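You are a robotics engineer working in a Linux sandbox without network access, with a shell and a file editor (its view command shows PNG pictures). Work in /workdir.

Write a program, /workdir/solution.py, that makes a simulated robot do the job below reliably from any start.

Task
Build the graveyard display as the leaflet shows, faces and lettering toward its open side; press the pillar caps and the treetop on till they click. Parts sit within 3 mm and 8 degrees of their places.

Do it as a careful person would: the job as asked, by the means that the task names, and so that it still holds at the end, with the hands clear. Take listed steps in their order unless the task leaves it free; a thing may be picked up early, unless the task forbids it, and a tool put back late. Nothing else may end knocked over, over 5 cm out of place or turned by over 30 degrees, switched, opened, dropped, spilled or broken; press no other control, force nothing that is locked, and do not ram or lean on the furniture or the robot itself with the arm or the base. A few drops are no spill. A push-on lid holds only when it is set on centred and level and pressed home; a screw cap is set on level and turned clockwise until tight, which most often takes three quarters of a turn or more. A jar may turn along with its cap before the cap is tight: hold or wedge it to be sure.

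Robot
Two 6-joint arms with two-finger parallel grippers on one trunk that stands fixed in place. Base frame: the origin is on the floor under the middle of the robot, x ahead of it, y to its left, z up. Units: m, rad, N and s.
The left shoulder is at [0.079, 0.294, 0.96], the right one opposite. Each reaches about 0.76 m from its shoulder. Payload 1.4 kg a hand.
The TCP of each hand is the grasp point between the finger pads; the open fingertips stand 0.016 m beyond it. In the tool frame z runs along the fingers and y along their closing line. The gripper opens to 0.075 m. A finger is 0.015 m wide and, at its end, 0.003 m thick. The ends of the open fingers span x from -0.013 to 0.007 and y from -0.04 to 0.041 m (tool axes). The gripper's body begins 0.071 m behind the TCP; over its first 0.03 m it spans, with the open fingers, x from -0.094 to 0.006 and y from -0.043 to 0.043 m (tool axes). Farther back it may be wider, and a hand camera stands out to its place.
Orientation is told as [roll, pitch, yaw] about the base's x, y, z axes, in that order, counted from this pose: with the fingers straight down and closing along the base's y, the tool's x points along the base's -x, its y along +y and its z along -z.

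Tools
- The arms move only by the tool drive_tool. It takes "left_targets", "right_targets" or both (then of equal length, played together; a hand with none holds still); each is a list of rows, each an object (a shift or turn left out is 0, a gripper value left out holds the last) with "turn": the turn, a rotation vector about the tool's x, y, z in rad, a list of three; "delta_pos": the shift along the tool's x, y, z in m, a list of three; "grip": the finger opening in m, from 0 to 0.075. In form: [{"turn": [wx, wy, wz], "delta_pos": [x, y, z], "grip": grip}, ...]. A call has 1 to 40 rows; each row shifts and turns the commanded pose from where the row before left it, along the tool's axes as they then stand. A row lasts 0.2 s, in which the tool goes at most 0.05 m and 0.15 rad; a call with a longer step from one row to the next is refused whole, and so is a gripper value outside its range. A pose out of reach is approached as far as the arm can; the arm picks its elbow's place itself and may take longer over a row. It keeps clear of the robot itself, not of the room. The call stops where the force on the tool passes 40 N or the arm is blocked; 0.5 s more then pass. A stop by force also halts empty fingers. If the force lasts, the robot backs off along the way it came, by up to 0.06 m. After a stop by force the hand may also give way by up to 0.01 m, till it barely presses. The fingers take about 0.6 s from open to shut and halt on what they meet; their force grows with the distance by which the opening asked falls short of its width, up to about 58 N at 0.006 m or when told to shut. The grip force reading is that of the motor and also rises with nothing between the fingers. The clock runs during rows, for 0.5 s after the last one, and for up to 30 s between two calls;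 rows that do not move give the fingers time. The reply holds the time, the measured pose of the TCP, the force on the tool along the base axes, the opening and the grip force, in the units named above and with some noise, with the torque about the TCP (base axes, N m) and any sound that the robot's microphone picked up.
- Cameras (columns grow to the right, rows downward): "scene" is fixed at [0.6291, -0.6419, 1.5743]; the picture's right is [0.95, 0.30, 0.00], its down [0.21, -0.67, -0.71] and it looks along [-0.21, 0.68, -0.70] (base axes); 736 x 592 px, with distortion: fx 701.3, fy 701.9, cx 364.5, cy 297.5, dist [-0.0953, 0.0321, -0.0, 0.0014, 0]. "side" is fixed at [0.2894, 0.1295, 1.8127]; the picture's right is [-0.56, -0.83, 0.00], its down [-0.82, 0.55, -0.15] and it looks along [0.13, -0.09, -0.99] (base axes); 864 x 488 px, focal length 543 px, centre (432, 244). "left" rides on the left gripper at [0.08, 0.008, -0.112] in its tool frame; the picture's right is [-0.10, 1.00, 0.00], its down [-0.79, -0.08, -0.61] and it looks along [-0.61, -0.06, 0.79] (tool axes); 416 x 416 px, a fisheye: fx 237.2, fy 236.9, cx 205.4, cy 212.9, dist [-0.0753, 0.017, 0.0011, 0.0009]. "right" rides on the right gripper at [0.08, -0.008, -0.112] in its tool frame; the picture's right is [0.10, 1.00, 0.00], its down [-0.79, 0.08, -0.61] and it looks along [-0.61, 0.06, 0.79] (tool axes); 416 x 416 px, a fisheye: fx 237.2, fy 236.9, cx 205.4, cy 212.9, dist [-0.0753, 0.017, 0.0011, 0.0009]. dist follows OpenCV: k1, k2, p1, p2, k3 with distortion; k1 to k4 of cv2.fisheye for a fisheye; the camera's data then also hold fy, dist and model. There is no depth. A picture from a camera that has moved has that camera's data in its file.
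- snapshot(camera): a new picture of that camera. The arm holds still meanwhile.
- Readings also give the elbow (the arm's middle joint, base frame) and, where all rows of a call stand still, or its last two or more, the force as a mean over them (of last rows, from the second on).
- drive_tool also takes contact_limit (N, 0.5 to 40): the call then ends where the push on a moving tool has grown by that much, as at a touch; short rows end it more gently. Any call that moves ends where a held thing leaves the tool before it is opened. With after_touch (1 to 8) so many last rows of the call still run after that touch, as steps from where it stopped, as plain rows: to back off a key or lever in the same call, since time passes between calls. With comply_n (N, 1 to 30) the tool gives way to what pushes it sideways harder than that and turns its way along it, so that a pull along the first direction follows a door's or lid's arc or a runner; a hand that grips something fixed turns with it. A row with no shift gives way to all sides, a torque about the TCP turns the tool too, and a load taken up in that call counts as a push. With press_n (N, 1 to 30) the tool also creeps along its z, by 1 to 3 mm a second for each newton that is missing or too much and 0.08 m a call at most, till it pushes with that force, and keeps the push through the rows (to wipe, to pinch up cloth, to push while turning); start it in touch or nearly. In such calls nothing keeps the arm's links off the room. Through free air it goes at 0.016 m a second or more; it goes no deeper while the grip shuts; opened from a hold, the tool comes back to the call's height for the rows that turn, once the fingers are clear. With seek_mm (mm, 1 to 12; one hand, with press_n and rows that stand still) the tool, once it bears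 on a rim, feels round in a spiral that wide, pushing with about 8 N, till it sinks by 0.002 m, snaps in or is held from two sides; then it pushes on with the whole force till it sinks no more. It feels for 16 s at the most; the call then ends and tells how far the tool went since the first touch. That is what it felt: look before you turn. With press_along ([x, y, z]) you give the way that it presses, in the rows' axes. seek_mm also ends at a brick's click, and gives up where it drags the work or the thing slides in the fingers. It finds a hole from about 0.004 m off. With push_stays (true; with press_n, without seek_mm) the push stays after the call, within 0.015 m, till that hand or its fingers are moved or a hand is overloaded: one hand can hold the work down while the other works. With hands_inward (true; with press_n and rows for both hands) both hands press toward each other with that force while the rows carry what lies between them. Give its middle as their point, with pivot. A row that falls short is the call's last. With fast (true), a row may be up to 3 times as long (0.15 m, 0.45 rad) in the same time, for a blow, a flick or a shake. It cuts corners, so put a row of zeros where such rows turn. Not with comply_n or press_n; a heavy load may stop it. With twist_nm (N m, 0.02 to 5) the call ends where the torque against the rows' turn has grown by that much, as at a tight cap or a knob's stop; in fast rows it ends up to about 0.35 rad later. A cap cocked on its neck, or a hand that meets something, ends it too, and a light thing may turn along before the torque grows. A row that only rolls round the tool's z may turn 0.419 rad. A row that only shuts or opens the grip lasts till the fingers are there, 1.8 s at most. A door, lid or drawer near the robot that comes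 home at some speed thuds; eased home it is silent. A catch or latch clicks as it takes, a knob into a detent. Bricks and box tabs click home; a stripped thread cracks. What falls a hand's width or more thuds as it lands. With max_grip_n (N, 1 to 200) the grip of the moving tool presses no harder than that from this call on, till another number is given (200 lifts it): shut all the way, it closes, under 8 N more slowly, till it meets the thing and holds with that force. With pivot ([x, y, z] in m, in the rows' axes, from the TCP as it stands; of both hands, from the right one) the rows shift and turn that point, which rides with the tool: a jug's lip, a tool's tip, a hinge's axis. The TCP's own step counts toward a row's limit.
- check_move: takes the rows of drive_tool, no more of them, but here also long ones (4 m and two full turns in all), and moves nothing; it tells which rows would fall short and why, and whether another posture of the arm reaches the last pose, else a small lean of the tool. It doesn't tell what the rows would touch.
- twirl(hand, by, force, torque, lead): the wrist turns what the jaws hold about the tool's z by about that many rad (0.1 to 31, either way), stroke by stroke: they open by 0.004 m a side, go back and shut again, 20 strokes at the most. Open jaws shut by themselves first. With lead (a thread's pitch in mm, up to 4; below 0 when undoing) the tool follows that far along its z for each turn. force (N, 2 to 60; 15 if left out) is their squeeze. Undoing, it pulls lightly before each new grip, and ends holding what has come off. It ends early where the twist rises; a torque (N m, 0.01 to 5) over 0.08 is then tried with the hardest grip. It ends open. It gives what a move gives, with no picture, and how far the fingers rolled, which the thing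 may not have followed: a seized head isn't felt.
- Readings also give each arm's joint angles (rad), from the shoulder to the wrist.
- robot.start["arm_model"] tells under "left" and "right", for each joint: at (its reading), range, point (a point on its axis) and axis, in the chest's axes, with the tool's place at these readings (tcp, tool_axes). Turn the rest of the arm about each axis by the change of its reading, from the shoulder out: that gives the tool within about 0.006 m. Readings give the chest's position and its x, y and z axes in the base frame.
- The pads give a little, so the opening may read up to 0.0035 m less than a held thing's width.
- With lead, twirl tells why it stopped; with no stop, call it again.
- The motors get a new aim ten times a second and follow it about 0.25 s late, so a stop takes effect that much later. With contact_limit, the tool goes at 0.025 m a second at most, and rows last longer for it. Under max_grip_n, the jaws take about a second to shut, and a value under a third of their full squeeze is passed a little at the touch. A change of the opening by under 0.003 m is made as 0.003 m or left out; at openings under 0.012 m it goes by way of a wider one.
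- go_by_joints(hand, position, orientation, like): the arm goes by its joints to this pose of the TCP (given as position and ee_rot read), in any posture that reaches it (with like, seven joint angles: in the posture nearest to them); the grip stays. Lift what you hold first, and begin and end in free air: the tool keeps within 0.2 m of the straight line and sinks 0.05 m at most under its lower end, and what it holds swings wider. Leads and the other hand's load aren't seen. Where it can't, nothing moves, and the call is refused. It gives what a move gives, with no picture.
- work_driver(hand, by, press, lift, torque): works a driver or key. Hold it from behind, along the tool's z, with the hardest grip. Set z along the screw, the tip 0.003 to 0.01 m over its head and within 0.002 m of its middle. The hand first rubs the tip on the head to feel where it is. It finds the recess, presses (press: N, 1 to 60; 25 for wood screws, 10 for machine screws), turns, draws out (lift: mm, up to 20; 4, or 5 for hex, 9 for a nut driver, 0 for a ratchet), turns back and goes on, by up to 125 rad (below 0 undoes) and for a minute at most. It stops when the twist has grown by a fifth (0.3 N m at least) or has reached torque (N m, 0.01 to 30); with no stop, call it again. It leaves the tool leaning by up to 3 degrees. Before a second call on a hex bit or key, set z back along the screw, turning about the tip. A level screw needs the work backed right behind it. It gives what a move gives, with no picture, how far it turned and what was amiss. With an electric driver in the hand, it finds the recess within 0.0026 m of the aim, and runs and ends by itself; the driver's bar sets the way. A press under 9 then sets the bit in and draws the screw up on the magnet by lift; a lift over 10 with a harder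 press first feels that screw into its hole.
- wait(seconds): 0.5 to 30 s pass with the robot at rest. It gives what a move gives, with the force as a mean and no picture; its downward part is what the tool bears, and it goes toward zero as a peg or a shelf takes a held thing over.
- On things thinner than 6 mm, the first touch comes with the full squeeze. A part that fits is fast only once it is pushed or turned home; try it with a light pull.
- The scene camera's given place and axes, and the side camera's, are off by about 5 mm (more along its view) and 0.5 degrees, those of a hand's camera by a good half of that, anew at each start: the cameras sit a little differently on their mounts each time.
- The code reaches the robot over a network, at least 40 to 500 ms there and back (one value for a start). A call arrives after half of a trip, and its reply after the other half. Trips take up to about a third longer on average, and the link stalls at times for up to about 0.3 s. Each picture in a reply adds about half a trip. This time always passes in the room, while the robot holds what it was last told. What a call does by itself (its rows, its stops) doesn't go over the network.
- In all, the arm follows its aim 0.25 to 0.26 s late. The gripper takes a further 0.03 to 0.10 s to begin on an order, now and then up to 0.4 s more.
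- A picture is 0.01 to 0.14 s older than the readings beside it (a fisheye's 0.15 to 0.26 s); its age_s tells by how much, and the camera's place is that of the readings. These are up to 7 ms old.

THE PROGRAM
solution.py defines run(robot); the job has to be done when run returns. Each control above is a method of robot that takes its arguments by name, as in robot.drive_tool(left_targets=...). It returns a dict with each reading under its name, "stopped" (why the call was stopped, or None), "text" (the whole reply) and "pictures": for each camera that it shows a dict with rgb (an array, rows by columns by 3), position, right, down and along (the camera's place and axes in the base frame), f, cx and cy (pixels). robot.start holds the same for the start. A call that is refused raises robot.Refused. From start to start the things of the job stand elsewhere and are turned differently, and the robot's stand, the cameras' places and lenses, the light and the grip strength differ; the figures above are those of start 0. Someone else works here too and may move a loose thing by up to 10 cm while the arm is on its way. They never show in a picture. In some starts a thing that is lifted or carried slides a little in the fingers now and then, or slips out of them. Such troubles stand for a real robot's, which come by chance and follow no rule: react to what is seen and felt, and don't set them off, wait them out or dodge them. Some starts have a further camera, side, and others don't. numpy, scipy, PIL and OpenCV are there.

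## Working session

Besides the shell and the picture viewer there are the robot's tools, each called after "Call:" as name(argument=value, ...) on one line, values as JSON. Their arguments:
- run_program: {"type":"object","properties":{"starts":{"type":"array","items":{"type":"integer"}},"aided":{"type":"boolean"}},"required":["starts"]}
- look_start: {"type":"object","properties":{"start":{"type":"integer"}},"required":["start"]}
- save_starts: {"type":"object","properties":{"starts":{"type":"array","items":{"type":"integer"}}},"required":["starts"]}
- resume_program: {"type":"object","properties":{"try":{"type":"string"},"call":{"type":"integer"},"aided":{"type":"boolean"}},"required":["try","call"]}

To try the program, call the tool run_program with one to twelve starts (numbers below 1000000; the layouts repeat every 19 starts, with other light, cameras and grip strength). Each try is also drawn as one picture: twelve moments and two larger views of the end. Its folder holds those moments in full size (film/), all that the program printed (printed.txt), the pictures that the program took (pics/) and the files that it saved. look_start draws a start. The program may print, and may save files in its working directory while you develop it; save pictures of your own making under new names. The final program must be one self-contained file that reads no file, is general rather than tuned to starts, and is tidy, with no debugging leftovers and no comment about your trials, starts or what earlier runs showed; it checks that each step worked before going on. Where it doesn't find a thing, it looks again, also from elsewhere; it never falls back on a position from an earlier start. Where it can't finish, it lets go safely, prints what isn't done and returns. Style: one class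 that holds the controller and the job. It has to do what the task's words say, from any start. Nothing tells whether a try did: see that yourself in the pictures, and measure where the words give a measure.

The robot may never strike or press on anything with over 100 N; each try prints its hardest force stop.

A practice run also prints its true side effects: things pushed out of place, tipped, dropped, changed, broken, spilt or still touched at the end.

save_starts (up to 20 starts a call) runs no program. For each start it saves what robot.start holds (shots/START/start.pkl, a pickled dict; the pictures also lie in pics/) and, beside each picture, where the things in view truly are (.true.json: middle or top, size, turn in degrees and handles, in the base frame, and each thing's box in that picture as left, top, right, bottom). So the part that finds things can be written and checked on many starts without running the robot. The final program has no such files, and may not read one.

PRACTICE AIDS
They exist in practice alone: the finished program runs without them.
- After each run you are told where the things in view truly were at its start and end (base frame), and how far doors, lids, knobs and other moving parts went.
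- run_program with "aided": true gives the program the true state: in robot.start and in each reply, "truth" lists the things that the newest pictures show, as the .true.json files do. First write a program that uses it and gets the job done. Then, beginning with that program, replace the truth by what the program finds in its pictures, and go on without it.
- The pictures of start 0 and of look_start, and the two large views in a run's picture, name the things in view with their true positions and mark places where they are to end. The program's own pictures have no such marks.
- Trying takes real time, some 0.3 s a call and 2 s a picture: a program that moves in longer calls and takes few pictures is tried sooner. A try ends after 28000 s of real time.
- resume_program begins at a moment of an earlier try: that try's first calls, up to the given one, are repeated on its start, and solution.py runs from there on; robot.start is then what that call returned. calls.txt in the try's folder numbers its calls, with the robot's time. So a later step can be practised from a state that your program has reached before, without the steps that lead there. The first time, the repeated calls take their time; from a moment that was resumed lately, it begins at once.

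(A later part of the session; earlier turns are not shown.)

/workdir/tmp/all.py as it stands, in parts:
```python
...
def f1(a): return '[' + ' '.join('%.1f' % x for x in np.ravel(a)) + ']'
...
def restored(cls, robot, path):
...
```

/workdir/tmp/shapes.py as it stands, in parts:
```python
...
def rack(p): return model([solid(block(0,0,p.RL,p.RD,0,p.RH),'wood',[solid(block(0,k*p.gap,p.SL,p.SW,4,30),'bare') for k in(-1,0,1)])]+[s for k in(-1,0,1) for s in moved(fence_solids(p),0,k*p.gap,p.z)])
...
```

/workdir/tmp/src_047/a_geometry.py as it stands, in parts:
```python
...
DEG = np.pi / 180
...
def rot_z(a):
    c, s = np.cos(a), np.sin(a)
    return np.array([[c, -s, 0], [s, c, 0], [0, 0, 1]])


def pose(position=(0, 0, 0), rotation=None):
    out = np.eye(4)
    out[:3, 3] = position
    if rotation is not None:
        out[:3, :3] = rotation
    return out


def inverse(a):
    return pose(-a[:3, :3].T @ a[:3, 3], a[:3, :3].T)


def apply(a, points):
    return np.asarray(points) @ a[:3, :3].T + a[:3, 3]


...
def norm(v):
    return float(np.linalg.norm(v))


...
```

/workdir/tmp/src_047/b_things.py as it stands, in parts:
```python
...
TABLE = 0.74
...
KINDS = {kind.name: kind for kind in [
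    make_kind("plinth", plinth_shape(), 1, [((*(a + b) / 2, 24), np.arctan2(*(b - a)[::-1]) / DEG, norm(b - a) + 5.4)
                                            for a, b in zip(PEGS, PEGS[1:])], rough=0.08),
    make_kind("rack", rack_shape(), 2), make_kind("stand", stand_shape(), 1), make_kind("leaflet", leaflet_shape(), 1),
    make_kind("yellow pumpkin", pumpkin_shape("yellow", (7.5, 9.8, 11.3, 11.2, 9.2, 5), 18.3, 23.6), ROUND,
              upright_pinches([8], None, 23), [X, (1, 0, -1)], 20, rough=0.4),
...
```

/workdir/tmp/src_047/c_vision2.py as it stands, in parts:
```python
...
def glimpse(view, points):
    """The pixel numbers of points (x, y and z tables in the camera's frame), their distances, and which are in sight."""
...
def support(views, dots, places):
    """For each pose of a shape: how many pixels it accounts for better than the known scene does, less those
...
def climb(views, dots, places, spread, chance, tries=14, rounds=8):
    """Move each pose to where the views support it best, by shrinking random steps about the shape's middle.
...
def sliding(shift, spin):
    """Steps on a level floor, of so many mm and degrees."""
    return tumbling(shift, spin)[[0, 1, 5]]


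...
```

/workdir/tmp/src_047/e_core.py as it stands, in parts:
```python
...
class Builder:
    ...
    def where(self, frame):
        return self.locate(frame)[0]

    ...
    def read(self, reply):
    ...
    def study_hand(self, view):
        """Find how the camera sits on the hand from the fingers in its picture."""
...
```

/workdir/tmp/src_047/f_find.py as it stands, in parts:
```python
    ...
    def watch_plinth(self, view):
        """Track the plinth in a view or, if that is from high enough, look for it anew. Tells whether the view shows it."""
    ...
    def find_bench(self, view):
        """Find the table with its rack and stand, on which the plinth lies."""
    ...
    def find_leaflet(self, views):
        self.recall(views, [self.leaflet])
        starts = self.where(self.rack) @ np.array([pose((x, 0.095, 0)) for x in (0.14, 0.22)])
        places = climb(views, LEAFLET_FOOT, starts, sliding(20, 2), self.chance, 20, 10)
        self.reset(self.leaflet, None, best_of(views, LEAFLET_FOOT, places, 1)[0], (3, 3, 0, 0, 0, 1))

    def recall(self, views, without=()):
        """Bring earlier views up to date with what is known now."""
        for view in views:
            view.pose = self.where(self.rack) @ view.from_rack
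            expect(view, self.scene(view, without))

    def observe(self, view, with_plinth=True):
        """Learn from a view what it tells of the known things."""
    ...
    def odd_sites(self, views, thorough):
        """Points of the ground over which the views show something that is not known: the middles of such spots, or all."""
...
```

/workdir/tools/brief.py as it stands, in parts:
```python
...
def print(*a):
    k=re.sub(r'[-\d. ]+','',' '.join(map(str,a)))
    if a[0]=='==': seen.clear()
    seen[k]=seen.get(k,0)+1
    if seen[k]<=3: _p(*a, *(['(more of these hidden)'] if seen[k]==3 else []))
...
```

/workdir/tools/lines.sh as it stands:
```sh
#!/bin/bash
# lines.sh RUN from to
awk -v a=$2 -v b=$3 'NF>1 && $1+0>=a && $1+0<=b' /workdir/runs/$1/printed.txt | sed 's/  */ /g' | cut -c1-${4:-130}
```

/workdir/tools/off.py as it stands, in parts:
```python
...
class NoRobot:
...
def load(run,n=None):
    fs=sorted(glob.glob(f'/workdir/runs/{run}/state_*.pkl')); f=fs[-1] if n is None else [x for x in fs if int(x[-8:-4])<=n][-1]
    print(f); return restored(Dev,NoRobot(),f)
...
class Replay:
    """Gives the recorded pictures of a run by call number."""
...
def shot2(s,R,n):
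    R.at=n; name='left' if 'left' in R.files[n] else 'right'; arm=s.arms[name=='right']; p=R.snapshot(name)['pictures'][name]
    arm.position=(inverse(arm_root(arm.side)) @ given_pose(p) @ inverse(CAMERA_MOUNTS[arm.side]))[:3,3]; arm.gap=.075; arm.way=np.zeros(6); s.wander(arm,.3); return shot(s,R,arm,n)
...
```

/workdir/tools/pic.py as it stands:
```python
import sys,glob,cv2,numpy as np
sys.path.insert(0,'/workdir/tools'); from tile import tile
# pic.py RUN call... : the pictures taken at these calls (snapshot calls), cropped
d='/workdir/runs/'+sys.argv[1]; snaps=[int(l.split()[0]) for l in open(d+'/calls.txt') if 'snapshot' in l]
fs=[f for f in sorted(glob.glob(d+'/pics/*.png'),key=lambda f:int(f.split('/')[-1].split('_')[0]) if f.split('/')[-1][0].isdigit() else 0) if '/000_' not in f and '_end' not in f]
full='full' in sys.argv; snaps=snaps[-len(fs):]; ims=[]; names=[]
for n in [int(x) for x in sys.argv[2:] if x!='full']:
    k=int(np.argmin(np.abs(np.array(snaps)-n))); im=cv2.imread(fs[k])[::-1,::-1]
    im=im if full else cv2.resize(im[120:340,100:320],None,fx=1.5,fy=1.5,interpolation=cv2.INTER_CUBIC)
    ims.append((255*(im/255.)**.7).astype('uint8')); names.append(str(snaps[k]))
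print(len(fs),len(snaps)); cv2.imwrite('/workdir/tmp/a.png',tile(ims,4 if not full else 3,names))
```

```bash
cd /workdir && tools/lines.sh 047_start123 0 20 150; python tools/pic.py 047_start123 4 6 8 12 21 25 27 31 36 full
```

```text
4 plinth q0.22 s2.4 b0.77 
4 bench [647.8 184.4 740.0] -92.85 6603.86 26768.41
4 FOUND fence [647.8 184.4 744.0] up [0.0 0.0 1.0] yaw -93 [181.0 455.8 415.0] 
4 FOUND fence [685.9 182.5 744.0] up [0.0 0.0 1.0] yaw -93 [60.0 278.5 209.6] 
4 rack q0.61 s1.0 b0.19 
4 FOUND cross [631.1 -211.3 744.0] up [0.0 0.0 1.0] yaw -93 [47.1 137.4 84.4] 
6 plinth q0.08 s2.9 b0.86 
6 FOUND fence [606.8 191.0 744.0] up [0.0 0.0 1.0] yaw -92 [1544.7 1813.8 1726.3] 
6 rack q0.23 s1.9 b0.19 
6 stand q0.20 s1.7 b0.40 
8 plinth q0.20 s2.7 b0.83 
8 rack q0.40 s1.5 b0.10 
8 FOUND trunk [639.1 -266.3 744.0] up [0.0 0.0 1.0] yaw -91 [222.4 308.0 296.0] 
8 stand q0.12 s1.9 b0.34 
10 plinth q0.12 s1.5 b0.85 
10 rack q0.28 s1.5 b0.27 
12 plinth q0.06 s0.7 b0.89 
12 stand q0.11 s1.1 b0.48 
14 plinth q0.13 s2.7 b0.89 
14 stand q0.27 s0.9 b0.30 
16 plinth q0.18 s0.7 b0.83 
16 rack q0.25 s1.3 b0.41 
18 plinth q0.14 s0.9 b0.86 
18 rack q0.26 s1.7 b0.37 
Setback: no way to move the ghost.
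Setback: no way to move the ghost.
Setback: no way to move the ghost.
Setback: no way to move the ghost.
Setback: no way to move the ghost.
Setback: no way to move the ghost.
Setback: no way to move the ghost.
Setback: no way to move the ghost.
Setback: no way to move the ghost.
Setback: no way to move the ghost.
Setback: no way to move the ghost.
Setback: no way to move the ghost.
Setback: no way to move the ghost.
Setback: no way to move the ghost.
Setback: no way to move the ghost.
Setback: no way to move the ghost.
Setback: no way to move the ghost.
Setback: no way to move the ghost.
Setback: no way to move the ghost.
Setback: no way to move the ghost.
Setback: no way to move the ghost.
Setback: no way to move the ghost.
Setback: no way to move the ghost.
Setback: no way to move the ghost.
Setback: no way to move the ghost.
Setback: no way to move the ghost.
Setback: no way to move the ghost.
Setback: no way to move the ghost.
Setback: no way to move the ghost.
Setback: no way to move the ghost.
Setback: no way to move the ghost.
Not done: ghost, trunk, back left pillar, back right pillar, front left pillar, front right pillar, back fence, left fence, right fence, back left cap
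253 253
```

View /workdir/tmp/a.png

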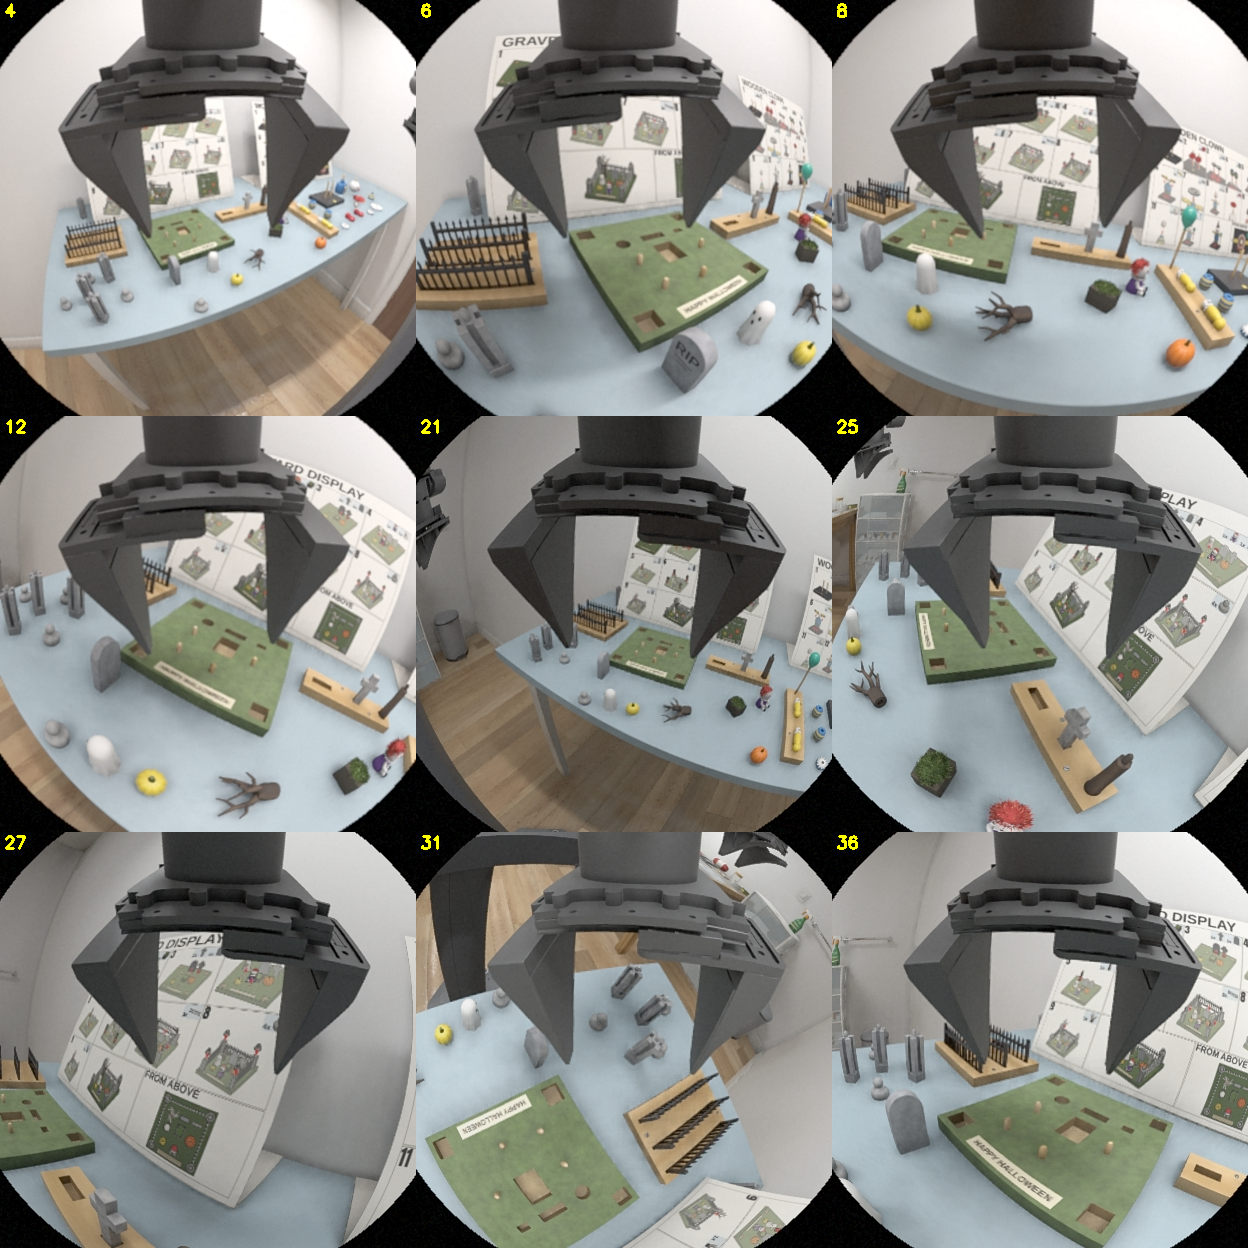

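```bash
cd /workdir && cat src/c_vision2.py
```

```text
# ---------------------------------------------------------------- telling things by their paint and outline

HUE_SPREADS = (np.hypot(0.018, 0.23 * np.linalg.norm(PAINT_TONES[:, 1:], axis=1))
               + 0.09 * np.maximum(-PAINT_TONES[:, 0] - 0.7, 0))
MARKS = np.array([paint in ("text", "groove", "ink", "writing", "iron", "bark") for paint in PAINTS], np.float32)
PLAIN = np.array([paint in ("table", "wood", "label") for paint in PAINTS], np.float32)


def tones_of(image):
    logs = np.log(blurred(image, 0.9) + 4)
    return np.stack([np.log(blurred(image @ LUMA, 0.6) + 4), logs[..., 0] - logs[..., 1], logs[..., 2] - logs[..., 1]], -1)


def table_tone(image, usable):
    """The tone of the table's top: the bluest of the large bright patches in a view of it."""
    tones = tones_of(image)[usable]
    tones = tones[tones[:, 0] > np.percentile(tones[:, 0], 35)]
    tone = tones[np.argsort(tones[:, 2] - tones[:, 1])[int(0.93 * len(tones))]]
    for _ in range(5):
        tone = np.median(tones[np.linalg.norm(tones[:, 1:] - tone[1:], axis=1) < 0.04], 0)
    return tone


def paint_colours(table):
    """The colours of all paints in a camera that gives the table this tone."""
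    tones = PAINT_TONES + table
    colours = np.exp(np.c_[tones[:, 1], np.zeros(len(tones)), tones[:, 2]])
    return colours * (np.exp(tones[:, 0]) / (colours @ LUMA))[:, None] - 4


def traits_of(image, table):
    """For each pixel: its tone less that of the table nearby, how much it looks like part of a thin dark mark,
    and how far an edge may have smeared its hue."""
    tones = tones_of(image) - table
    light = np.ascontiguousarray(tones[..., 0])
    dip = np.clip((cv2.morphologyEx(light, cv2.MORPH_BLACKHAT, np.ones((9, 9))) - 0.1) / 0.25, 0, 1)
    edge = blurred(cv2.morphologyEx(light, cv2.MORPH_GRADIENT, np.ones((3, 3))), 1.0)
    bare = ((np.hypot(tones[..., 1], tones[..., 2]) < 0.03) & (edge < 0.15) & (light > -1)).astype(np.float32)
    tones[..., 0] -= smoothed(light * bare, 14) / (smoothed(bare, 14) + 0.02)
    return np.dstack([tones, dip, 0.2 * np.maximum(edge - 0.08, 0)]).reshape(-1, 5).astype(np.float16)


def likeness(traits, paints, rise=1.0):
    """How well pixels agree with paints on faces that look upward by rise: from 0 to 1."""
    traits = traits.astype(np.float32)
    off = traits[..., :3] - PAINT_TONES[paints]
    light = off[..., 0] - 0.27 * (rise - 1)
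    distance = ((light * np.where(light > 0, 4.5, 2.4 + 4 * PLAIN[paints])) ** 2
                + (off[..., 1] ** 2 + off[..., 2] ** 2) / (HUE_SPREADS[paints] ** 2 + traits[..., 4] ** 2))
    alike = 1 / (1 + (distance / 6) ** 2)
    return alike + traits[..., 3] * (MARKS[paints] * (1 - alike) - PLAIN[paints] * alike)


def expect(view, bodies, afresh=True):
    """Note in a view how near the bodies are at each pixel, and how well they or the table account for it."""
    if afresh:
        view.explained = np.maximum(view.bare, np.float32(0.75))
        view.nearness = np.where(view.usable, np.float32(0), np.float32(1e3)).ravel()
    nearness, faces = (layer.ravel() for layer in draw(view.lens, bodies, (0, 0, view.lens.width, view.lens.height), False))
    pixels = np.flatnonzero(nearness > view.nearness)
    paints = np.concatenate([body.shape.paints for body in bodies])[faces[pixels] - 1]
    rises = np.concatenate([body.shape.normals @ (view.pose @ body.place)[2, :3] for body in bodies])[faces[pixels] - 1]
    known = np.flatnonzero((paints > 0) & (paints < CLUTTER))
    fitting = np.where(paints >= CLUTTER, np.float32(0.75), np.float32(0))
    fitting[known] = likeness(view.traits[pixels[known]], paints[known], rises[known])
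    view.explained[pixels] = np.maximum(fitting, view.bare[pixels])
    view.nearness[pixels] = nearness[pixels]


def glimpse(view, points):
    """The pixel numbers of points (x, y and z tables in the camera's frame), their distances, and which are in sight."""
    columns, rows = project(view.lens, *points)
    distances = np.sqrt(points[0] ** 2 + points[1] ** 2 + points[2] ** 2)
    inside = (columns > 0) & (columns < view.lens.width - 1) & (rows > 0) & (rows < view.lens.height - 1)
    pixels = np.where(inside, (rows + 0.5).astype(np.int32) * view.lens.width + (columns + 0.5).astype(np.int32), 0)
    return pixels, distances, inside & ((distances - 5 * MM) * view.nearness[pixels] < 1)


def support(views, dots, places):
    """For each pose of a shape: how many pixels it accounts for better than the known scene does, less those
    that it accounts for worse; how many it covers; and how many of these have its paint."""
    if len(places) * len(dots.paints) > 2e5:
        return np.hstack([support(views, dots, half) for half in np.array_split(places, 2)])
    totals = np.zeros((3, len(places)))
    rises = places[:, 2, :3].astype(np.float32) @ (dots.normals / np.linalg.norm(dots.normals, axis=0))
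    for view in views:
        seen = np.moveaxis((inverse(view.pose) @ places)[:, :3], 1, 0).astype(np.float32)
        points = seen[..., :3] @ dots.points + seen[..., 3:]
        facing = -np.sum(points * (seen[..., :3] @ dots.normals), 0)
        owners, numbers = np.nonzero(facing > 0)
        pixels, distances, clear = glimpse(view, points[:, owners, numbers])
        owners, numbers, pixels = owners[clear], numbers[clear], pixels[clear]
        areas = facing[owners, numbers] * view.lens.fx ** 2 / distances[clear] ** 3
        alike = likeness(view.traits[pixels], dots.paints[numbers], rises[owners, numbers])
        alike = np.where(dots.paints[numbers] >= CLUTTER, 0.75 * (1 - view.bare[pixels]), alike)
        explained = view.explained[pixels]
        for total, share in zip(totals, (alike - explained - 0.3 * (1 - alike) * (1 - explained), 1, alike)):
            total += np.bincount(owners, areas * share, len(places))
    return totals


def climb(views, dots, places, spread, chance, tries=14, rounds=8):
    """Move each pose to where the views support it best, by shrinking random steps about the shape's middle.

    The first steps are random mixtures of the rows of spread."""
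    for scale in np.geomspace(1, 0.15, rounds):
        steps = scale * chance.normal(size=(len(places), tries, len(spread))) @ spread
        steps[:, 0] = 0
        turns = Rotation.from_rotvec(steps[..., 3:].reshape(-1, 3)).as_matrix().reshape(len(places), tries, 3, 3)
        trials = np.repeat(places[:, None], tries, 1)
        trials[..., :3, :3] = turns @ trials[..., :3, :3]
        trials[..., :3, 3] += steps[..., :3] + (places[:, None, :3, :3] - trials[..., :3, :3]) @ dots.middle
        gains = support(views, dots, trials.reshape(-1, 4, 4))[0].reshape(len(places), tries)
        places = trials[np.arange(len(places)), gains.argmax(1)]
    return places


def sliding(shift, spin):
    """Steps on a level floor, of so many mm and degrees."""
    return tumbling(shift, spin)[[0, 1, 5]]


def tumbling(shift, spin):
    """Steps in all directions, of so many mm and degrees."""
    return np.diag(np.repeat([shift, spin], 3) * UNITS)


def best_of(views, dots, places, count):
    """The poses that the views support best."""
    return places[np.argsort(-support(views, dots, places)[0])[:count]]


def best_turned(views, kind, place, chance):
    """The best supported of the poses that a part can take on the same spot by turning on its floor."""
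    views = sorted(views, key=lambda view: -support([view], kind.dots, place[None])[1, 0])[:7]
    spins = np.arange(0, 360 / (kind.turns if lean_of(place) < 10 * DEG else 1), 30) * DEG
    places = np.array([turned_about(place, apply(place, kind.shape.middle), Z * spin) for spin in spins])
    places = best_of(views, kind.dots, climb(views, kind.dots, places, sliding(3, 10), chance, 12, 5), 3)
    return best_of(views, kind.dots, climb(views, kind.dots, places, sliding(1.5, 7), chance, 20), 1)[0]


GROUND_RISE = 5 * MM
LOW_VIEW, HIGH_VIEW = 70 * MM, 110 * MM
GROUND_COLUMNS = len(np.arange(-0.122, 0.56, 0.003))
HEIGHT_CELLS = 200
SIGHT_STEPS = np.array([20, 30, 42, 56, 75, 100, 130, 170, 220]) * MM
SIDES = np.array([rot_z(yaw * DEG) @ rot_y(-40 * DEG) @ X for yaw in range(0, 360, 45)])
JITTERS = np.array([pose((x, y, 0)) for x, y in product((-1.8 * MM, 0, 1.8 * MM), repeat=2)])


def height_cells(points):
    cells = np.clip(((points[..., :2] + (0, 0.7)) / 0.007).astype(int), 0, HEIGHT_CELLS - 1)
    return cells[..., 0], cells[..., 1]


FACE_SPINS = np.array([pose(rotation=rot_z(spin)) for spin in np.arange(0, 360, 5) * DEG])


def face_evidence(view, kind, places):
    """For each pose of a thing: how much the view speaks for the marks of its face being where that pose has them."""
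    evidence = np.zeros(len(places))
    seen = np.moveaxis((inverse(view.pose) @ places)[:, :3], 1, 0)
    for marks, plain, normal, contrast in kind.face:
        points = seen[..., :3] @ (np.r_[marks, plain].T * MM) + seen[..., 3:]
        pixels, distances, clear = glimpse(view, points)
        light = view.traits[pixels, 0].astype(float)
        darker = np.median(light[:, len(marks):], 1) - light[:, :len(marks)].mean(1)
        facing = -np.sum(points[..., 0] * (seen[..., :3] @ normal), 0) / distances[:, 0]
        weight = clear.all(1) * np.clip(2 * facing - 0.4, 0, 1) * np.minimum(0.22 / distances[:, 0], 1) ** 2
        evidence += weight * np.clip(darker / contrast - 0.5, -0.5, 1) / len(kind.face)
    return evidence
```

```bash
cd /workdir && grep -l "fixed" tmp/*.py | head; ls runs/047_start123 | head -30; grep -n -A22 "^PAINTS" src/b_shapes.py | head -60
```

```text
tmp/t11.py
tmp/t131.py
tmp/t132.py
tmp/t24.py
tmp/t88.py
tmp/t89.py
tmp/t90.py
tmp/t91.py
tmp/t92.py
tmp/t98.py
calls.txt
film
film.png
lenses.pkl
moves.pkl
pics
printed.txt
solution.py
state_0000.pkl
state_0037.pkl
state_0050.pkl
state_0065.pkl
state_0079.pkl
state_0094.pkl
state_0104.pkl
state_0126.pkl
state_0146.pkl
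state_0167.pkl
state_0187.pkl
state_0204.pkl
state_0224.pkl
state_0248.pkl
state_0256.pkl
state_0265.pkl
state_0272.pkl
state_0280.pkl
state_0288.pkl
state_0294.pkl
state_0302.pkl
state_0310.pkl
4:PAINTS = {
5-    "table": (0, 0, 0), "grass": (-0.56, -0.025, -0.435), "bare": (-0.6, 0.28, -0.35), "peg": (-0.1, 0.26, -0.36),
6-    "label": (0.32, 0.16, -0.21), "text": (-0.1, 0.17, -0.21), "stone": (-0.3, 0.105, -0.045),
7-    "groove": (-0.9, 0.1, -0.045), "ink": (-1.1, 0.12, -0.06), "writing": (-0.6, 0.1, -0.045),
8-    "iron": (-1.25, 0.13, -0.09), "bark": (-1.15, 0.27, -0.19), "soil": (-1.25, 0.18, -0.2),
9-    "moss": (-1.15, -0.085, -0.66), "orange": (-0.2, 0.78, -0.87), "yellow": (0.05, 0.24, -1.08),
10-    "stalk": (-0.9, 0.15, -0.62), "white": (0.25, 0.115, -0.06), "hair": (-0.8, 1.12, -0.14),
11-    "dress": (-0.95, 0.52, 0.67), "wood": (-0.05, 0.31, -0.38), "hand": (-1.15, 0.13, -0.08),
12-    "paper": (0.35, 0.13, -0.09), "other": (0, 0.13, -0.09),
13-}
14-PAINT_TONES = np.array(list(PAINTS.values()), np.float32)
15-CLUTTER = list(PAINTS).index("paper")
16-
17-
18-def solid(points, paint, holes=()):
19-    """The convex hull of points, less the solids in holes."""
20-    points = np.asarray(points, float) * MM
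21-    hull = ConvexHull(points)
22-    planes = hull.equations[np.sort(np.unique(np.round(hull.equations, 5), axis=0, return_index=True)[1])]
23-    corners = points[hull.vertices]
24-    outline = corners
25-    if np.ptp(points, axis=0).max() > 40 * MM and len(corners) <= 16:
26-        outline = np.concatenate([(corners[:, None] * k + corners * (1 - k)).reshape(-1, 3) for k in (0.25, 0.5)])
```

```bash
cd /workdir && cat tmp/t90.py; echo ------; cat tmp/t131.py; echo -----; cat tmp/t89.py | head -40
```

```text
import sys; A=sys.argv[1:]; sys.argv=['x']
exec(open('/workdir/tools/dry.py').read())
for k in range(19):
    s=dry(f'fixed{k}',go=False); t=s.all('treetop')[0]; T=s.where(t); hub=apply(T,(0,0,.006)); axis=T[:3,2]
    r=[hub[:2]-a.root.place[:2,3] for a in s.arms]; i=int(np.argmin([norm(x) for x in r]))
    g=grasp_table(t.kind); st=s.source_station(t,g)
    print(k,f1(hub*1e3),'axis yaw %.0f'%(np.arctan2(axis[1],axis[0])/DEG),s.arms[i].name,'dist %.3f'%norm(r[i]),'rel yaw %.0f'%(wrap(np.arctan2(axis[1],axis[0])-np.arctan2(r[i][1],r[i][0]))/DEG),'hopeful',np.isfinite(st.costs).sum((1,2)),'best %.1f'%st.costs.min(),'bench',f1(apply(inverse(s.where(s.rack)),hub)[:2]*1e3))
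    if k in (4,7): why(s,t)
------
exec(open('/workdir/tools/dry.py').read().split("if __name__")[0])
def scan(s,t,arm,zs,spot):
    P=s.where(t); out=P[:3,3]-arm.root.place[:3,3]; b=np.arctan2(out[1],out[0]); obs=s.obstacles([t])
    print(t.kind.name,f1(P[:3,3]*1e3),'dist %.1f'%(norm(out[:2])*1e3),'yaw-bearing %.0f'%((yaw_of(P)-b)/DEG))
    for z in zs:
        for roll in (-30,-15,0,15,30):
            row=[]
            for tilt in range(64,86,2):
                R=Rotation.from_euler('ZYZ',[b,-tilt*DEG,roll*DEG]).as_matrix()@DOWNWARD
                T=pose(apply(P,Z*z*MM),R)@pose(-np.array(spot)*MM)
                q,spare=solve_arm(arm.side,inverse(arm.root.place)@T); 
                room=s.room_for(arm,q[None],0.02,obs)[0] if spare>0 else np.nan
                row.append('%3.0f/%-3.0f'%(spare*1e3,room*1e3) if spare>0 and room>-.003 else '   .   ')
            print('z',z,'roll %3d'%roll,' '.join(row))
s=load('045_start102',655); s.busy=None; scan(s,s.all('trunk')[0],s.arms[1],(57.5,64.5),(4.5,0,11.5))
s=dry('fixed9',go=False); t=max(s.all('pillar'),key=lambda t:s.where(t)[0,3]); s.busy=None; scan(s,t,s.arms[0],(49,53.5),(4.5,0,10.5))
print(f1(s.where(s.leaflet)[:3,3]*1e3))
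arm=s.arms[0]; P=s.where(t); out=P[:3,3]-arm.root.place[:3,3]; b=np.arctan2(out[1],out[0])
names=['beam','furn']+[x.kind.name for x in s.things if x is not t and not x.lost]
for z,tilt,roll,db in ((53.5,68,0,0),(53.5,70,20,0),(53.5,70,-20,0),(62,72,0,0),(62,74,0,-8),(62,74,0,8)):
    T=pose(apply(P,Z*z*MM),Rotation.from_euler('ZYZ',[b+db*DEG,-tilt*DEG,roll*DEG]).as_matrix()@DOWNWARD)@pose(-np.array((4.5,0,10.5))*MM)
    q,spare=solve_arm(arm.side,inverse(arm.root.place)@T)
    print(z,tilt,roll,db,'%.1f'%(spare*1e3),'own %.0f'%(s.room_for(arm,q[None],.03,[])[0]*1e3),[(n,round(float(r)*1e3)) for n,o in zip(names,s.obstacles([t])) for r in s.room_for(arm,q[None],.03,[o]) if r<s.room_for(arm,q[None],.03,[])[0]-1e-4])
for x in s.things: print(x.kind.name,f1(s.where(x)[:2,3]*1e3),end='; ')
-----
exec(open('/workdir/tools/off.py').read())
s=load('fixed2')
for t in s.parts:
    if t.kind.name in('cap','treetop'): print(t.kind.name,f1(s.where(t)[:3,3]*1e3),f1(s.where(t)[2,:3]))
s=load('037_start2',36)
for t in s.parts:
    if t.kind.name in('cap','treetop'): print(t.kind.name,t.lost,f1(s.where(t)[:3,3]*1e3),f1(s.where(t)[2,:3]))
```

```bash
cd /workdir && cat tmp/t88.py; echo -----; cat tmp/t98.py | head -30; head -12 runs/047_start123/calls.txt | cut -c1-200
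```

```text
import sys; A=sys.argv[1:]; sys.argv=['x']
exec(open('/workdir/tmp/t86.py').read())
ALL={**{k:f'037_start{k}' for k in (0,1,2,5,9,13)},**{k:f'038_start{k}' for k in (3,4,6,8,10,11)},**{k:f'039_start{k}' for k in (12,14,15,16,17,18)},7:'033_start7'}
os.makedirs('/workdir/runs/fixed',exist_ok=True)
for st in map(int,A):
    run=ALL[st]; ns=[int(f[-8:-4]) for f in sorted(glob.glob(f'/workdir/runs/{run}/state_*'))]; n=ns[-1] if st in (4,8,15) else [x for x in ns if x>25][0]
    s,views=views_for(run,n); views=views[-16:]
    for t in s.parts:
        t.setbacks=0
        if t.parent is None: s.lose(t)
    t0=time.process_time(); first=s.discover(views,False)
    for t,sh in first:
        if t.parent is None and sh<.6: s.lose(t)
    t1=time.process_time(); second=s.discover(views,True) if any(t.lost for t in s.parts) else []
    P=np.array(true_of(st,'plinth')[0]['centre']); out=[]
    for t in s.parts:
        if t.lost: out.append('LOST '+t.kind.name); continue
        c=apply(s.where(t),t.shape.middle)-s.where(s.plinth)[:3,3]+P; C=true_of(st,t.kind.name.split()[0])
        if C:
            e=min(norm((c-x['centre'])[:2]) for x in C)
            if e>.012 or s.where(t)[2,2]<.9: out.append(f'{t.kind.name} err {e*1e3:.0f} up{s.where(t)[2,2]:.1f}')
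        else:
            near=min((norm((c-x['centre'])[:2]),x['name']) for x in true_of(st,''))
            if near[0]<.02 or (s.where(t)[2,2]<.9)!=(t.kind.name=='treetop'): out.append(f'{t.kind.name} on {near[1]} up{s.where(t)[2,2]:.1f}')
    print(st,'cpu %.0f %.0f'%(t1-t0,time.process_time()-t1),out,'2nd',[(t.kind.name[:4],round(float(x),2)) for t,x in second],flush=True)
    d=f'/workdir/runs/fixed{st}'; os.makedirs(d,exist_ok=True); os.chdir(d); s.robot.n=36; s.__dict__.pop('note',None); s.keep(''); __import__('shutil').copy(f'/workdir/runs/{run}/lenses.pkl','.')
-----
import sys; A=sys.argv[1:]; sys.argv=['x']
exec(open('/workdir/tools/dry.py').read())
print([ (np.round(t['centre'],3),t['yaw']) for t in true_of(9,'pillar')])
for run in ('fixed9','037_start9'):
    s=dry(run,go=False); t=max(s.all('pillar'),key=lambda t:s.where(t)[0,3]); arm=s.arms[0]; print(f1(s.where(t)[:3,3]*1e3),f1(arm.root.place[:3,3]*1e3),f1(turn_vector(arm.root.place[:3,:3])*1e3))
    p=s.where(t)[:3,3]; b=np.arctan2(*(p-arm.root.place[:3,3])[1::-1])
    for z in (49,54,60):
        T=np.array([pose(p+Z*z*MM,hand_turn(b,tl*DEG))@pose(-PAD_SPOTS[2]) for tl in range(56,80,3)])
        print(z,'spare',f1(solve_arm(1,inverse(arm.root.place)@T)[1]*1e3),'low',f1((lowest_of_hand(T,np.full(len(T),.03))-TABLE)*1e3))
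    print(f1(solve_arm(1,inverse(arm.root.place)@T)[0][3]))
    s.busy=t; m=s.plan([t],s.seat_pose(SEATS[11])[None],SEATS[11]); s.quiet=False; s.costs=[]; m and s.note('plan',t,'pillar',m)
    print('rack',f1(s.where(s.rack)[:3,3]*1e3),'yaw %.0f'%(yaw_of(s.where(s.rack))/DEG),'pillar on bench',f1(apply(inverse(s.where(s.rack)),p)*1e3),'leaflet',f1(apply(inverse(s.where(s.leaflet)),p)*1e3))
    g=s.odd_grasps(t); st=s.source_station(t,g); obs=s.obstacles([t]); names=['beam','furn']+[x.kind.name for x in s.things if x is not t and not x.lost]; rows=[]
    for f,v in np.argwhere(np.isfinite(st.costs[0])):
        T=st.place@g.tools[f,v]; P,strain=s.strain(arm,approaches(T[None],st.rise)[:,0]); rows.append((s.room_for(arm,P,g.openings[f,v],obs).min(),f,v,T,P,strain))
    rows.sort(key=lambda r:-r[0])
    for r,f,v,T,P,strain in rows[:6]:
        own=s.room_for(arm,P,g.openings[f,v],[]); print('  tilt %.0f bear %.0f slant %.0f z%.0f'%(180-lean_of(T)/DEG,np.arctan2(T[1,2],T[0,2])/DEG,np.arcsin(T[2,1])/DEG,apply(g.held[f,v],g.spots[f])[2]*1e3),'strain %.1f %.1f'%(strain[0],strain.max()),'tab %.1f'%(own.min()*1e3),[(n,round(float(q.min())*1e3),int(q.argmin())) for n,o in zip(names,obs) for q in [s.room_for(arm,P,g.openings[f,v],[o])] if q.min()<min(own.min()-1e-4,.003)][:3])
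1 4.8 s drive_tool
2 10.5 s drive_tool
3 17.4 s drive_tool
4 17.5 s snapshot
5 23.5 s drive_tool
6 23.7 s snapshot
7 27.7 s drive_tool
8 27.9 s snapshot
9 33.1 s drive_tool
10 33.3 s snapshot
11 39.1 s drive_tool
12 39.3 s snapshot
```

```bash
cd /workdir && cat tmp/t86.py | head -20; cat > tools/sv.py <<'E'
# survey replay: exec(open('/workdir/tools/sv.py').read()); s,views=replay('047_start123')
exec(open('/workdir/tools/off.py').read())
def replay(run,quiet=True,cls=None):
    s=load(run,0) if not quiet else restored(cls or Dev,NoRobot(),f'/workdir/runs/{run}/state_0000.pkl'); s.pics=False; R=Replay(run)
    if quiet: s.note=lambda *a:None
    end=sorted(int(f[-8:-4]) for f in glob.glob(f'/workdir/runs/{run}/state_*'))[1]
    views=[]; last=None
    for n in sorted(k for k in R.files if k<=end):
        v=shot2(s,R,n)
        if v.arm is not last:
            s.study_hand(v)
            if not (s.watch_plinth(v) and (not s.rack.lost or s.find_bench(v))): print('overview failed',n); continue
            views.append(s.observe(v,False)); s.find_leaflet(views); last=v.arm
        else: views.append(s.observe(v))
    s.find_leaflet(views)
    return s,views
E
cat > tmp/t140.py <<'E'
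exec(open('/workdir/tools/sv.py').read())
s,views=replay('047_start123')
s.recall(views)
k=KINDS['ghost']; P=s.where(s.plinth)[:3,3]
T=pose((0.493+P[0]-.615,-0.012+P[1]-.004,TABLE),rot_z(170*DEG))
T=climb(views,k.dots,T[None],sliding(3,10),s.chance,40)[0]; print(f1(T[:3,3]*1e3))
for v in views:
    px,d,c=glimpse(v,apply(inverse(v.pose),apply(T,np.array([(0,0,.01),(0,0,.02),(0,0,.033)]))).T)
    print(v.arm.name,support([v],k.dots,T[None])[:,0],c,v.traits[px][:,:3].round(2).tolist(),v.explained[px].round(2),v.table.round(2))
sites=s.odd_sites(views,False); print(np.sort(np.linalg.norm(sites[:,:2]-T[:2,3],axis=1))[:3],len(sites))
sites=s.odd_sites(views,True); print(np.sort(np.linalg.norm(sites[:,:2]-T[:2,3],axis=1))[:3],len(sites))
E
python tmp/t140.py
```

```text
exec(open('/workdir/tools/off.py').read())
os.chdir('/workdir/tmp/out')
Dev.note=lambda s,*a:None
def views_for(run,n):
    s=load(run,n); R=Replay(run); views=[]
    for k in sorted(R.files):
        if k<=n: views.append(s.observe(shot2(s,R,k)))
    return s,views
if __name__=='__main__' and 't86' in sys.argv[0]:
  ims=[]
  for run,st,n in (('039_start18',18,36),('038_start10',10,38),('038_start3',3,36),('039_start17',17,36)):
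    s,views=views_for(run,n); s.recall(views); d=true_of(st,'doll')[0]; P=true_of(st,'plinth')[0]
    c=np.array(d['centre'])-P['centre']+s.where(s.plinth)[:3,3]; c[2]=TABLE
    sites=s.odd_sites(views); print(run,'doll at',f1(c*1e3),'in leaflet',f1(apply(inverse(s.where(s.leaflet)),c)*1e3),'sites',len(sites),'nearest',f1(np.sort(np.linalg.norm(sites-c,axis=1))[:2]*1e3))
    kind=KINDS['doll']; T=climb(views,kind.dots,pose(c,rot_z(d['yaw']*DEG))[None],sliding(4,10),s.chance); print('  true support',f1(support(views,kind.dots,T)))
    pts=T[0,:3,3][None]+Z*GROUND_RISE; row=[]
    for v in views:
        px,di,cl=glimpse(v,apply(inverse(v.pose),pts).T)
        if cl[0]: row.append((round(float(di[0]),2),round(float(v.explained[px[0]]),2),round(float(v.bare[px[0]]),2)))
    print('  ',row)
[492.3 -18.9 740.0]
left [124.08 218.73 185.72] [ True  True  True] [[-0.219970703125, 0.08001708984375, -0.04998779296875], [-0.1300048828125, 0.09002685546875, -0.04998779296875], [0.27001953125, 0.0999755859375, -0.04998779296875]] [0.04 0.03 0.03] [ 5.26 -0.09  0.04]
left [ 784.26 1012.68  910.4 ] [ True  True  True] [[-0.199951171875, 0.07000732421875, -0.040008544921875], [-0.3701171875, 0.08001708984375, -0.05999755859375], [0.239990234375, 0.1099853515625, -0.05999755859375]] [0.07 0.2  0.01] [ 5.26 -0.09  0.04]
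left [637.84 737.36 710.12] [ True  True  True] [[-0.1099853515625, 0.0999755859375, -0.04998779296875], [-0.0200042724609375, 0.0999755859375, -0.05999755859375], [0.360107421875, 0.1099853515625, -0.05999755859375]] [0.02 0.02 0.02] [ 5.26 -0.09  0.04]
left [21.52 46.85 36.14] [False False False] [[-1.4501953125, 0.1500244140625, -0.0999755859375], [-1.4501953125, 0.1600341796875, -0.09002685546875], [-1.4599609375, 0.1600341796875, -0.0999755859375]] [1. 1. 1.] [ 5.26 -0.09  0.04]
left [-795.4   942.74  129.5 ] [ True  True  True] [[0.0200042724609375, -0.0, -0.0], [0.0200042724609375, -0.0, -0.01000213623046875], [-0.08001708984375, -0.01000213623046875, 0.01000213623046875]] [1.   1.   0.97] [ 5.26 -0.09  0.04]
left [-59.57  77.97  18.37] [False False False] [[-1.6298828125, 0.1800537109375, -0.1099853515625], [-1.6201171875, 0.18994140625, -0.1300048828125], [-1.599609375, 0.18994140625, -0.1099853515625]] [0.99 0.97 0.99] [ 5.26 -0.09  0.04]
left [-69.72 235.63 103.54] [ True  True  True] [[-0.199951171875, 0.05999755859375, -0.01000213623046875], [0.040008544921875, 0.01000213623046875, 0.01000213623046875], [-0.1199951171875, 0.01000213623046875, -0.0]] [0.8  1.   0.99] [ 5.26 -0.09  0.04]
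left [-176.5   306.71   93.19] [ True  True  True] [[0.04998779296875, -0.0, -0.0], [0.040008544921875, -0.0, -0.0], [-0.0200042724609375, 0.0, 0.01000213623046875]] [1. 1. 1.] [ 5.26 -0.09  0.04]
right [-168.48  224.84   44.06] [ True  True  True] [[0.029998779296875, -0.01000213623046875, 0.0], [-0.01000213623046875, -0.01000213623046875, 0.0], [-0.1700439453125, -0.01000213623046875, -0.01000213623046875]] [1.   0.99 0.96] [ 4.97 -0.12  0.05]
right [0. 0. 0.] [False False False] [[-1.0595703125, 0.1199951171875, -0.08001708984375], [-1.0400390625, 0.1199951171875, -0.08001708984375], [-1.08984375, 0.1400146484375, -0.05999755859375]] [0.85 0.81 0.88] [ 4.97 -0.12  0.05]
right [-380.66  446.43   65.45] [ True  True  True] [[0.04998779296875, -0.0, 0.0], [0.05999755859375, -0.01000213623046875, -0.0], [-0.0200042724609375, -0.0, 0.0]] [1. 1. 1.] [ 4.97 -0.12  0.05]
right [0. 0. 0.] [False False False] [[-3.470703125, 0.0, -0.040008544921875], [-3.470703125, 0.0, -0.040008544921875], [-3.470703125, 0.0, -0.040008544921875]] [0.75 0.75 0.75] [ 4.97 -0.12  0.05]
right [-223.8   324.25   67.02] [ True  True  True] [[0.05999755859375, -0.0, 0.0], [0.0200042724609375, -0.01000213623046875, -0.0], [-0.5400390625, 0.0200042724609375, 0.01000213623046875]] [1.   1.   0.16] [ 4.97 -0.12  0.05]
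right [-402.96  508.11  102.52] [ True  True  True] [[0.029998779296875, 0.01000213623046875, -0.01000213623046875], [0.0200042724609375, 0.01000213623046875, -0.0], [0.0200042724609375, 0.01000213623046875, -0.0]] [0.99 1.   1.  ] [ 4.97 -0.12  0.05]
right [0. 0. 0.] [False False False] [[-3.5703125, 0.1700439453125, -0.01000213623046875], [-3.5703125, 0.1700439453125, -0.01000213623046875], [-3.5703125, 0.1700439453125, -0.01000213623046875]] [0.75 0.75 0.75] [ 4.97 -0.12  0.05]
right [-1405.06  1652.87   246.  ] [ True  True  True] [[0.01000213623046875, 0.0, -0.0], [-0.0, -0.01000213623046875, -0.0], [0.0, -0.01000213623046875, -0.0]] [1. 1. 1.] [ 4.97 -0.12  0.05]
[0.06 0.08 0.09] 38
[0.05 0.05 0.05] 250
```

```bash
cd /workdir && tools/lines.sh 047_start140 628 680 150; python tools/pic.py 047_start121 604 614 616 631 648 653 full; cp tmp/a.png tmp/b.png; python tools/pic.py 047_start140 634 646 648 650 653 665 full
```

```text
628 fence q0.15 s1.4 b1.00 held [4.2 -0.1 52.5]
628 down [-0.1 -0.2 3.7] aside [0.0 0.0] F 4.76
631 plinth q0.17 s1.6 b0.50 
631 fence q0.09 s1.1 b0.34 
631 PLACED left fence [0.3 0.0 -0.0 -0.9 -1.0 -0.3] True
631 PLAN t1326 cpu94 right fence [517.5 167.2] right cost 5.2 to right fence tilts 37 20 w4 z39 lean True
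633 fence q0.31 s2.9 b0.70 
635 landed [-1.8 -2.0 0.6 -0.2 0.4 -0.1] [-1.8 -1.7 0.5]
638 landed [1.0 0.2 0.8 0.1 -0.1 0.2] [-0.5 0.4 0.3]
639 grip 8.4 of 4.0, 19.2 N
640 pull 2.00 7.30 [-1.5 -1.5 1.2 -0.4 0.6 -0.2]
641 pull 3.50 7.30 [-1.5 -2.0 0.9 -0.3 0.5 -0.3]
642 pull 5.00 7.00 [-0.8 -1.8 1.8 -0.1 0.3 -0.3]
643 pull 6.50 6.60 [0.5 -0.0 11.6 0.3 0.1 -0.4]
644 ! stopped in row 4 (right hand): the held thing left the tool; the commanded pose is now the measured one ['stopped in row 4 (right hand): the hel
644 TROUBLE the fence has slipped out of the fingers
646 rack q0.08 s1.6 b0.59 
648 lag [-2.4 -2.8 2.6 -15.0 -0.7 -4.3] s31
649 plinth q0.37 s1.4 b0.42 
649 rack q0.17 s0.9 b0.72 
650 lag [-1.2 -3.2 5.1 -13.7 -7.2 0.1] s32
651 FOUND fence [463.3 113.3 744.0] up [0.0 0.0 1.0] yaw -45 [109.9 2145.6 2119.0] 
651 rack q0.13 s0.9 b0.92 
651 PLAN t1379 cpu96 right fence [463.3 113.3] right cost 3.7 to right fence tilts 36 30 w4 z39 lean True
652 lag [-2.3 0.3 -1.5 -17.5 -2.3 -4.6] s41
654 fence q0.40 s3.4 b0.32 
656 landed [-0.7 0.2 -0.8 0.0 0.4 0.0] [-0.4 -0.8 -0.1]
657 grip 0.0 of 4.0, 38.3 N
658 pull 2.00 0.00 [2.1 2.2 0.6 0.7 -0.6 0.0]
659 pull 3.50 0.00 [6.8 7.6 8.4 2.1 -1.8 0.2]
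660 pull 5.00 0.00 [12.5 14.9 28.3 4.1 -3.4 0.6]
663 TROUBLE the fence has slipped out of the fingers
666 plinth q0.31 s3.3 b0.48 
666 FOUND fence [517.5 167.2 744.0] up [0.0 0.0 1.0] yaw -45 [129.1 1412.7 732.9] 
666 rack q0.19 s2.2 b0.67 
666 PLAN t1418 cpu97 right fence [517.4 167.3] right cost 5.6 to right fence tilts 37 20 w4 z39 lean True
668 fence q0.62 s6.0 b0.12 
670 landed [-0.7 -0.4 -1.5 -0.1 0.0 0.1] [-1.1 -2.0 0.6]
671 grip 0.0 of 4.0, 10.0 N
672 pull 2.00 0.00 [5.8 5.3 5.6 1.6 -1.5 -0.0]
673 pull 3.50 0.00 [11.7 11.8 22.6 3.4 -3.2 0.0]
676 TROUBLE the fence has slipped out of the fingers
680 plinth q0.34 s3.4 b0.62 
680 rack q0.09 s1.5 b0.80 
228 228
219 219
```

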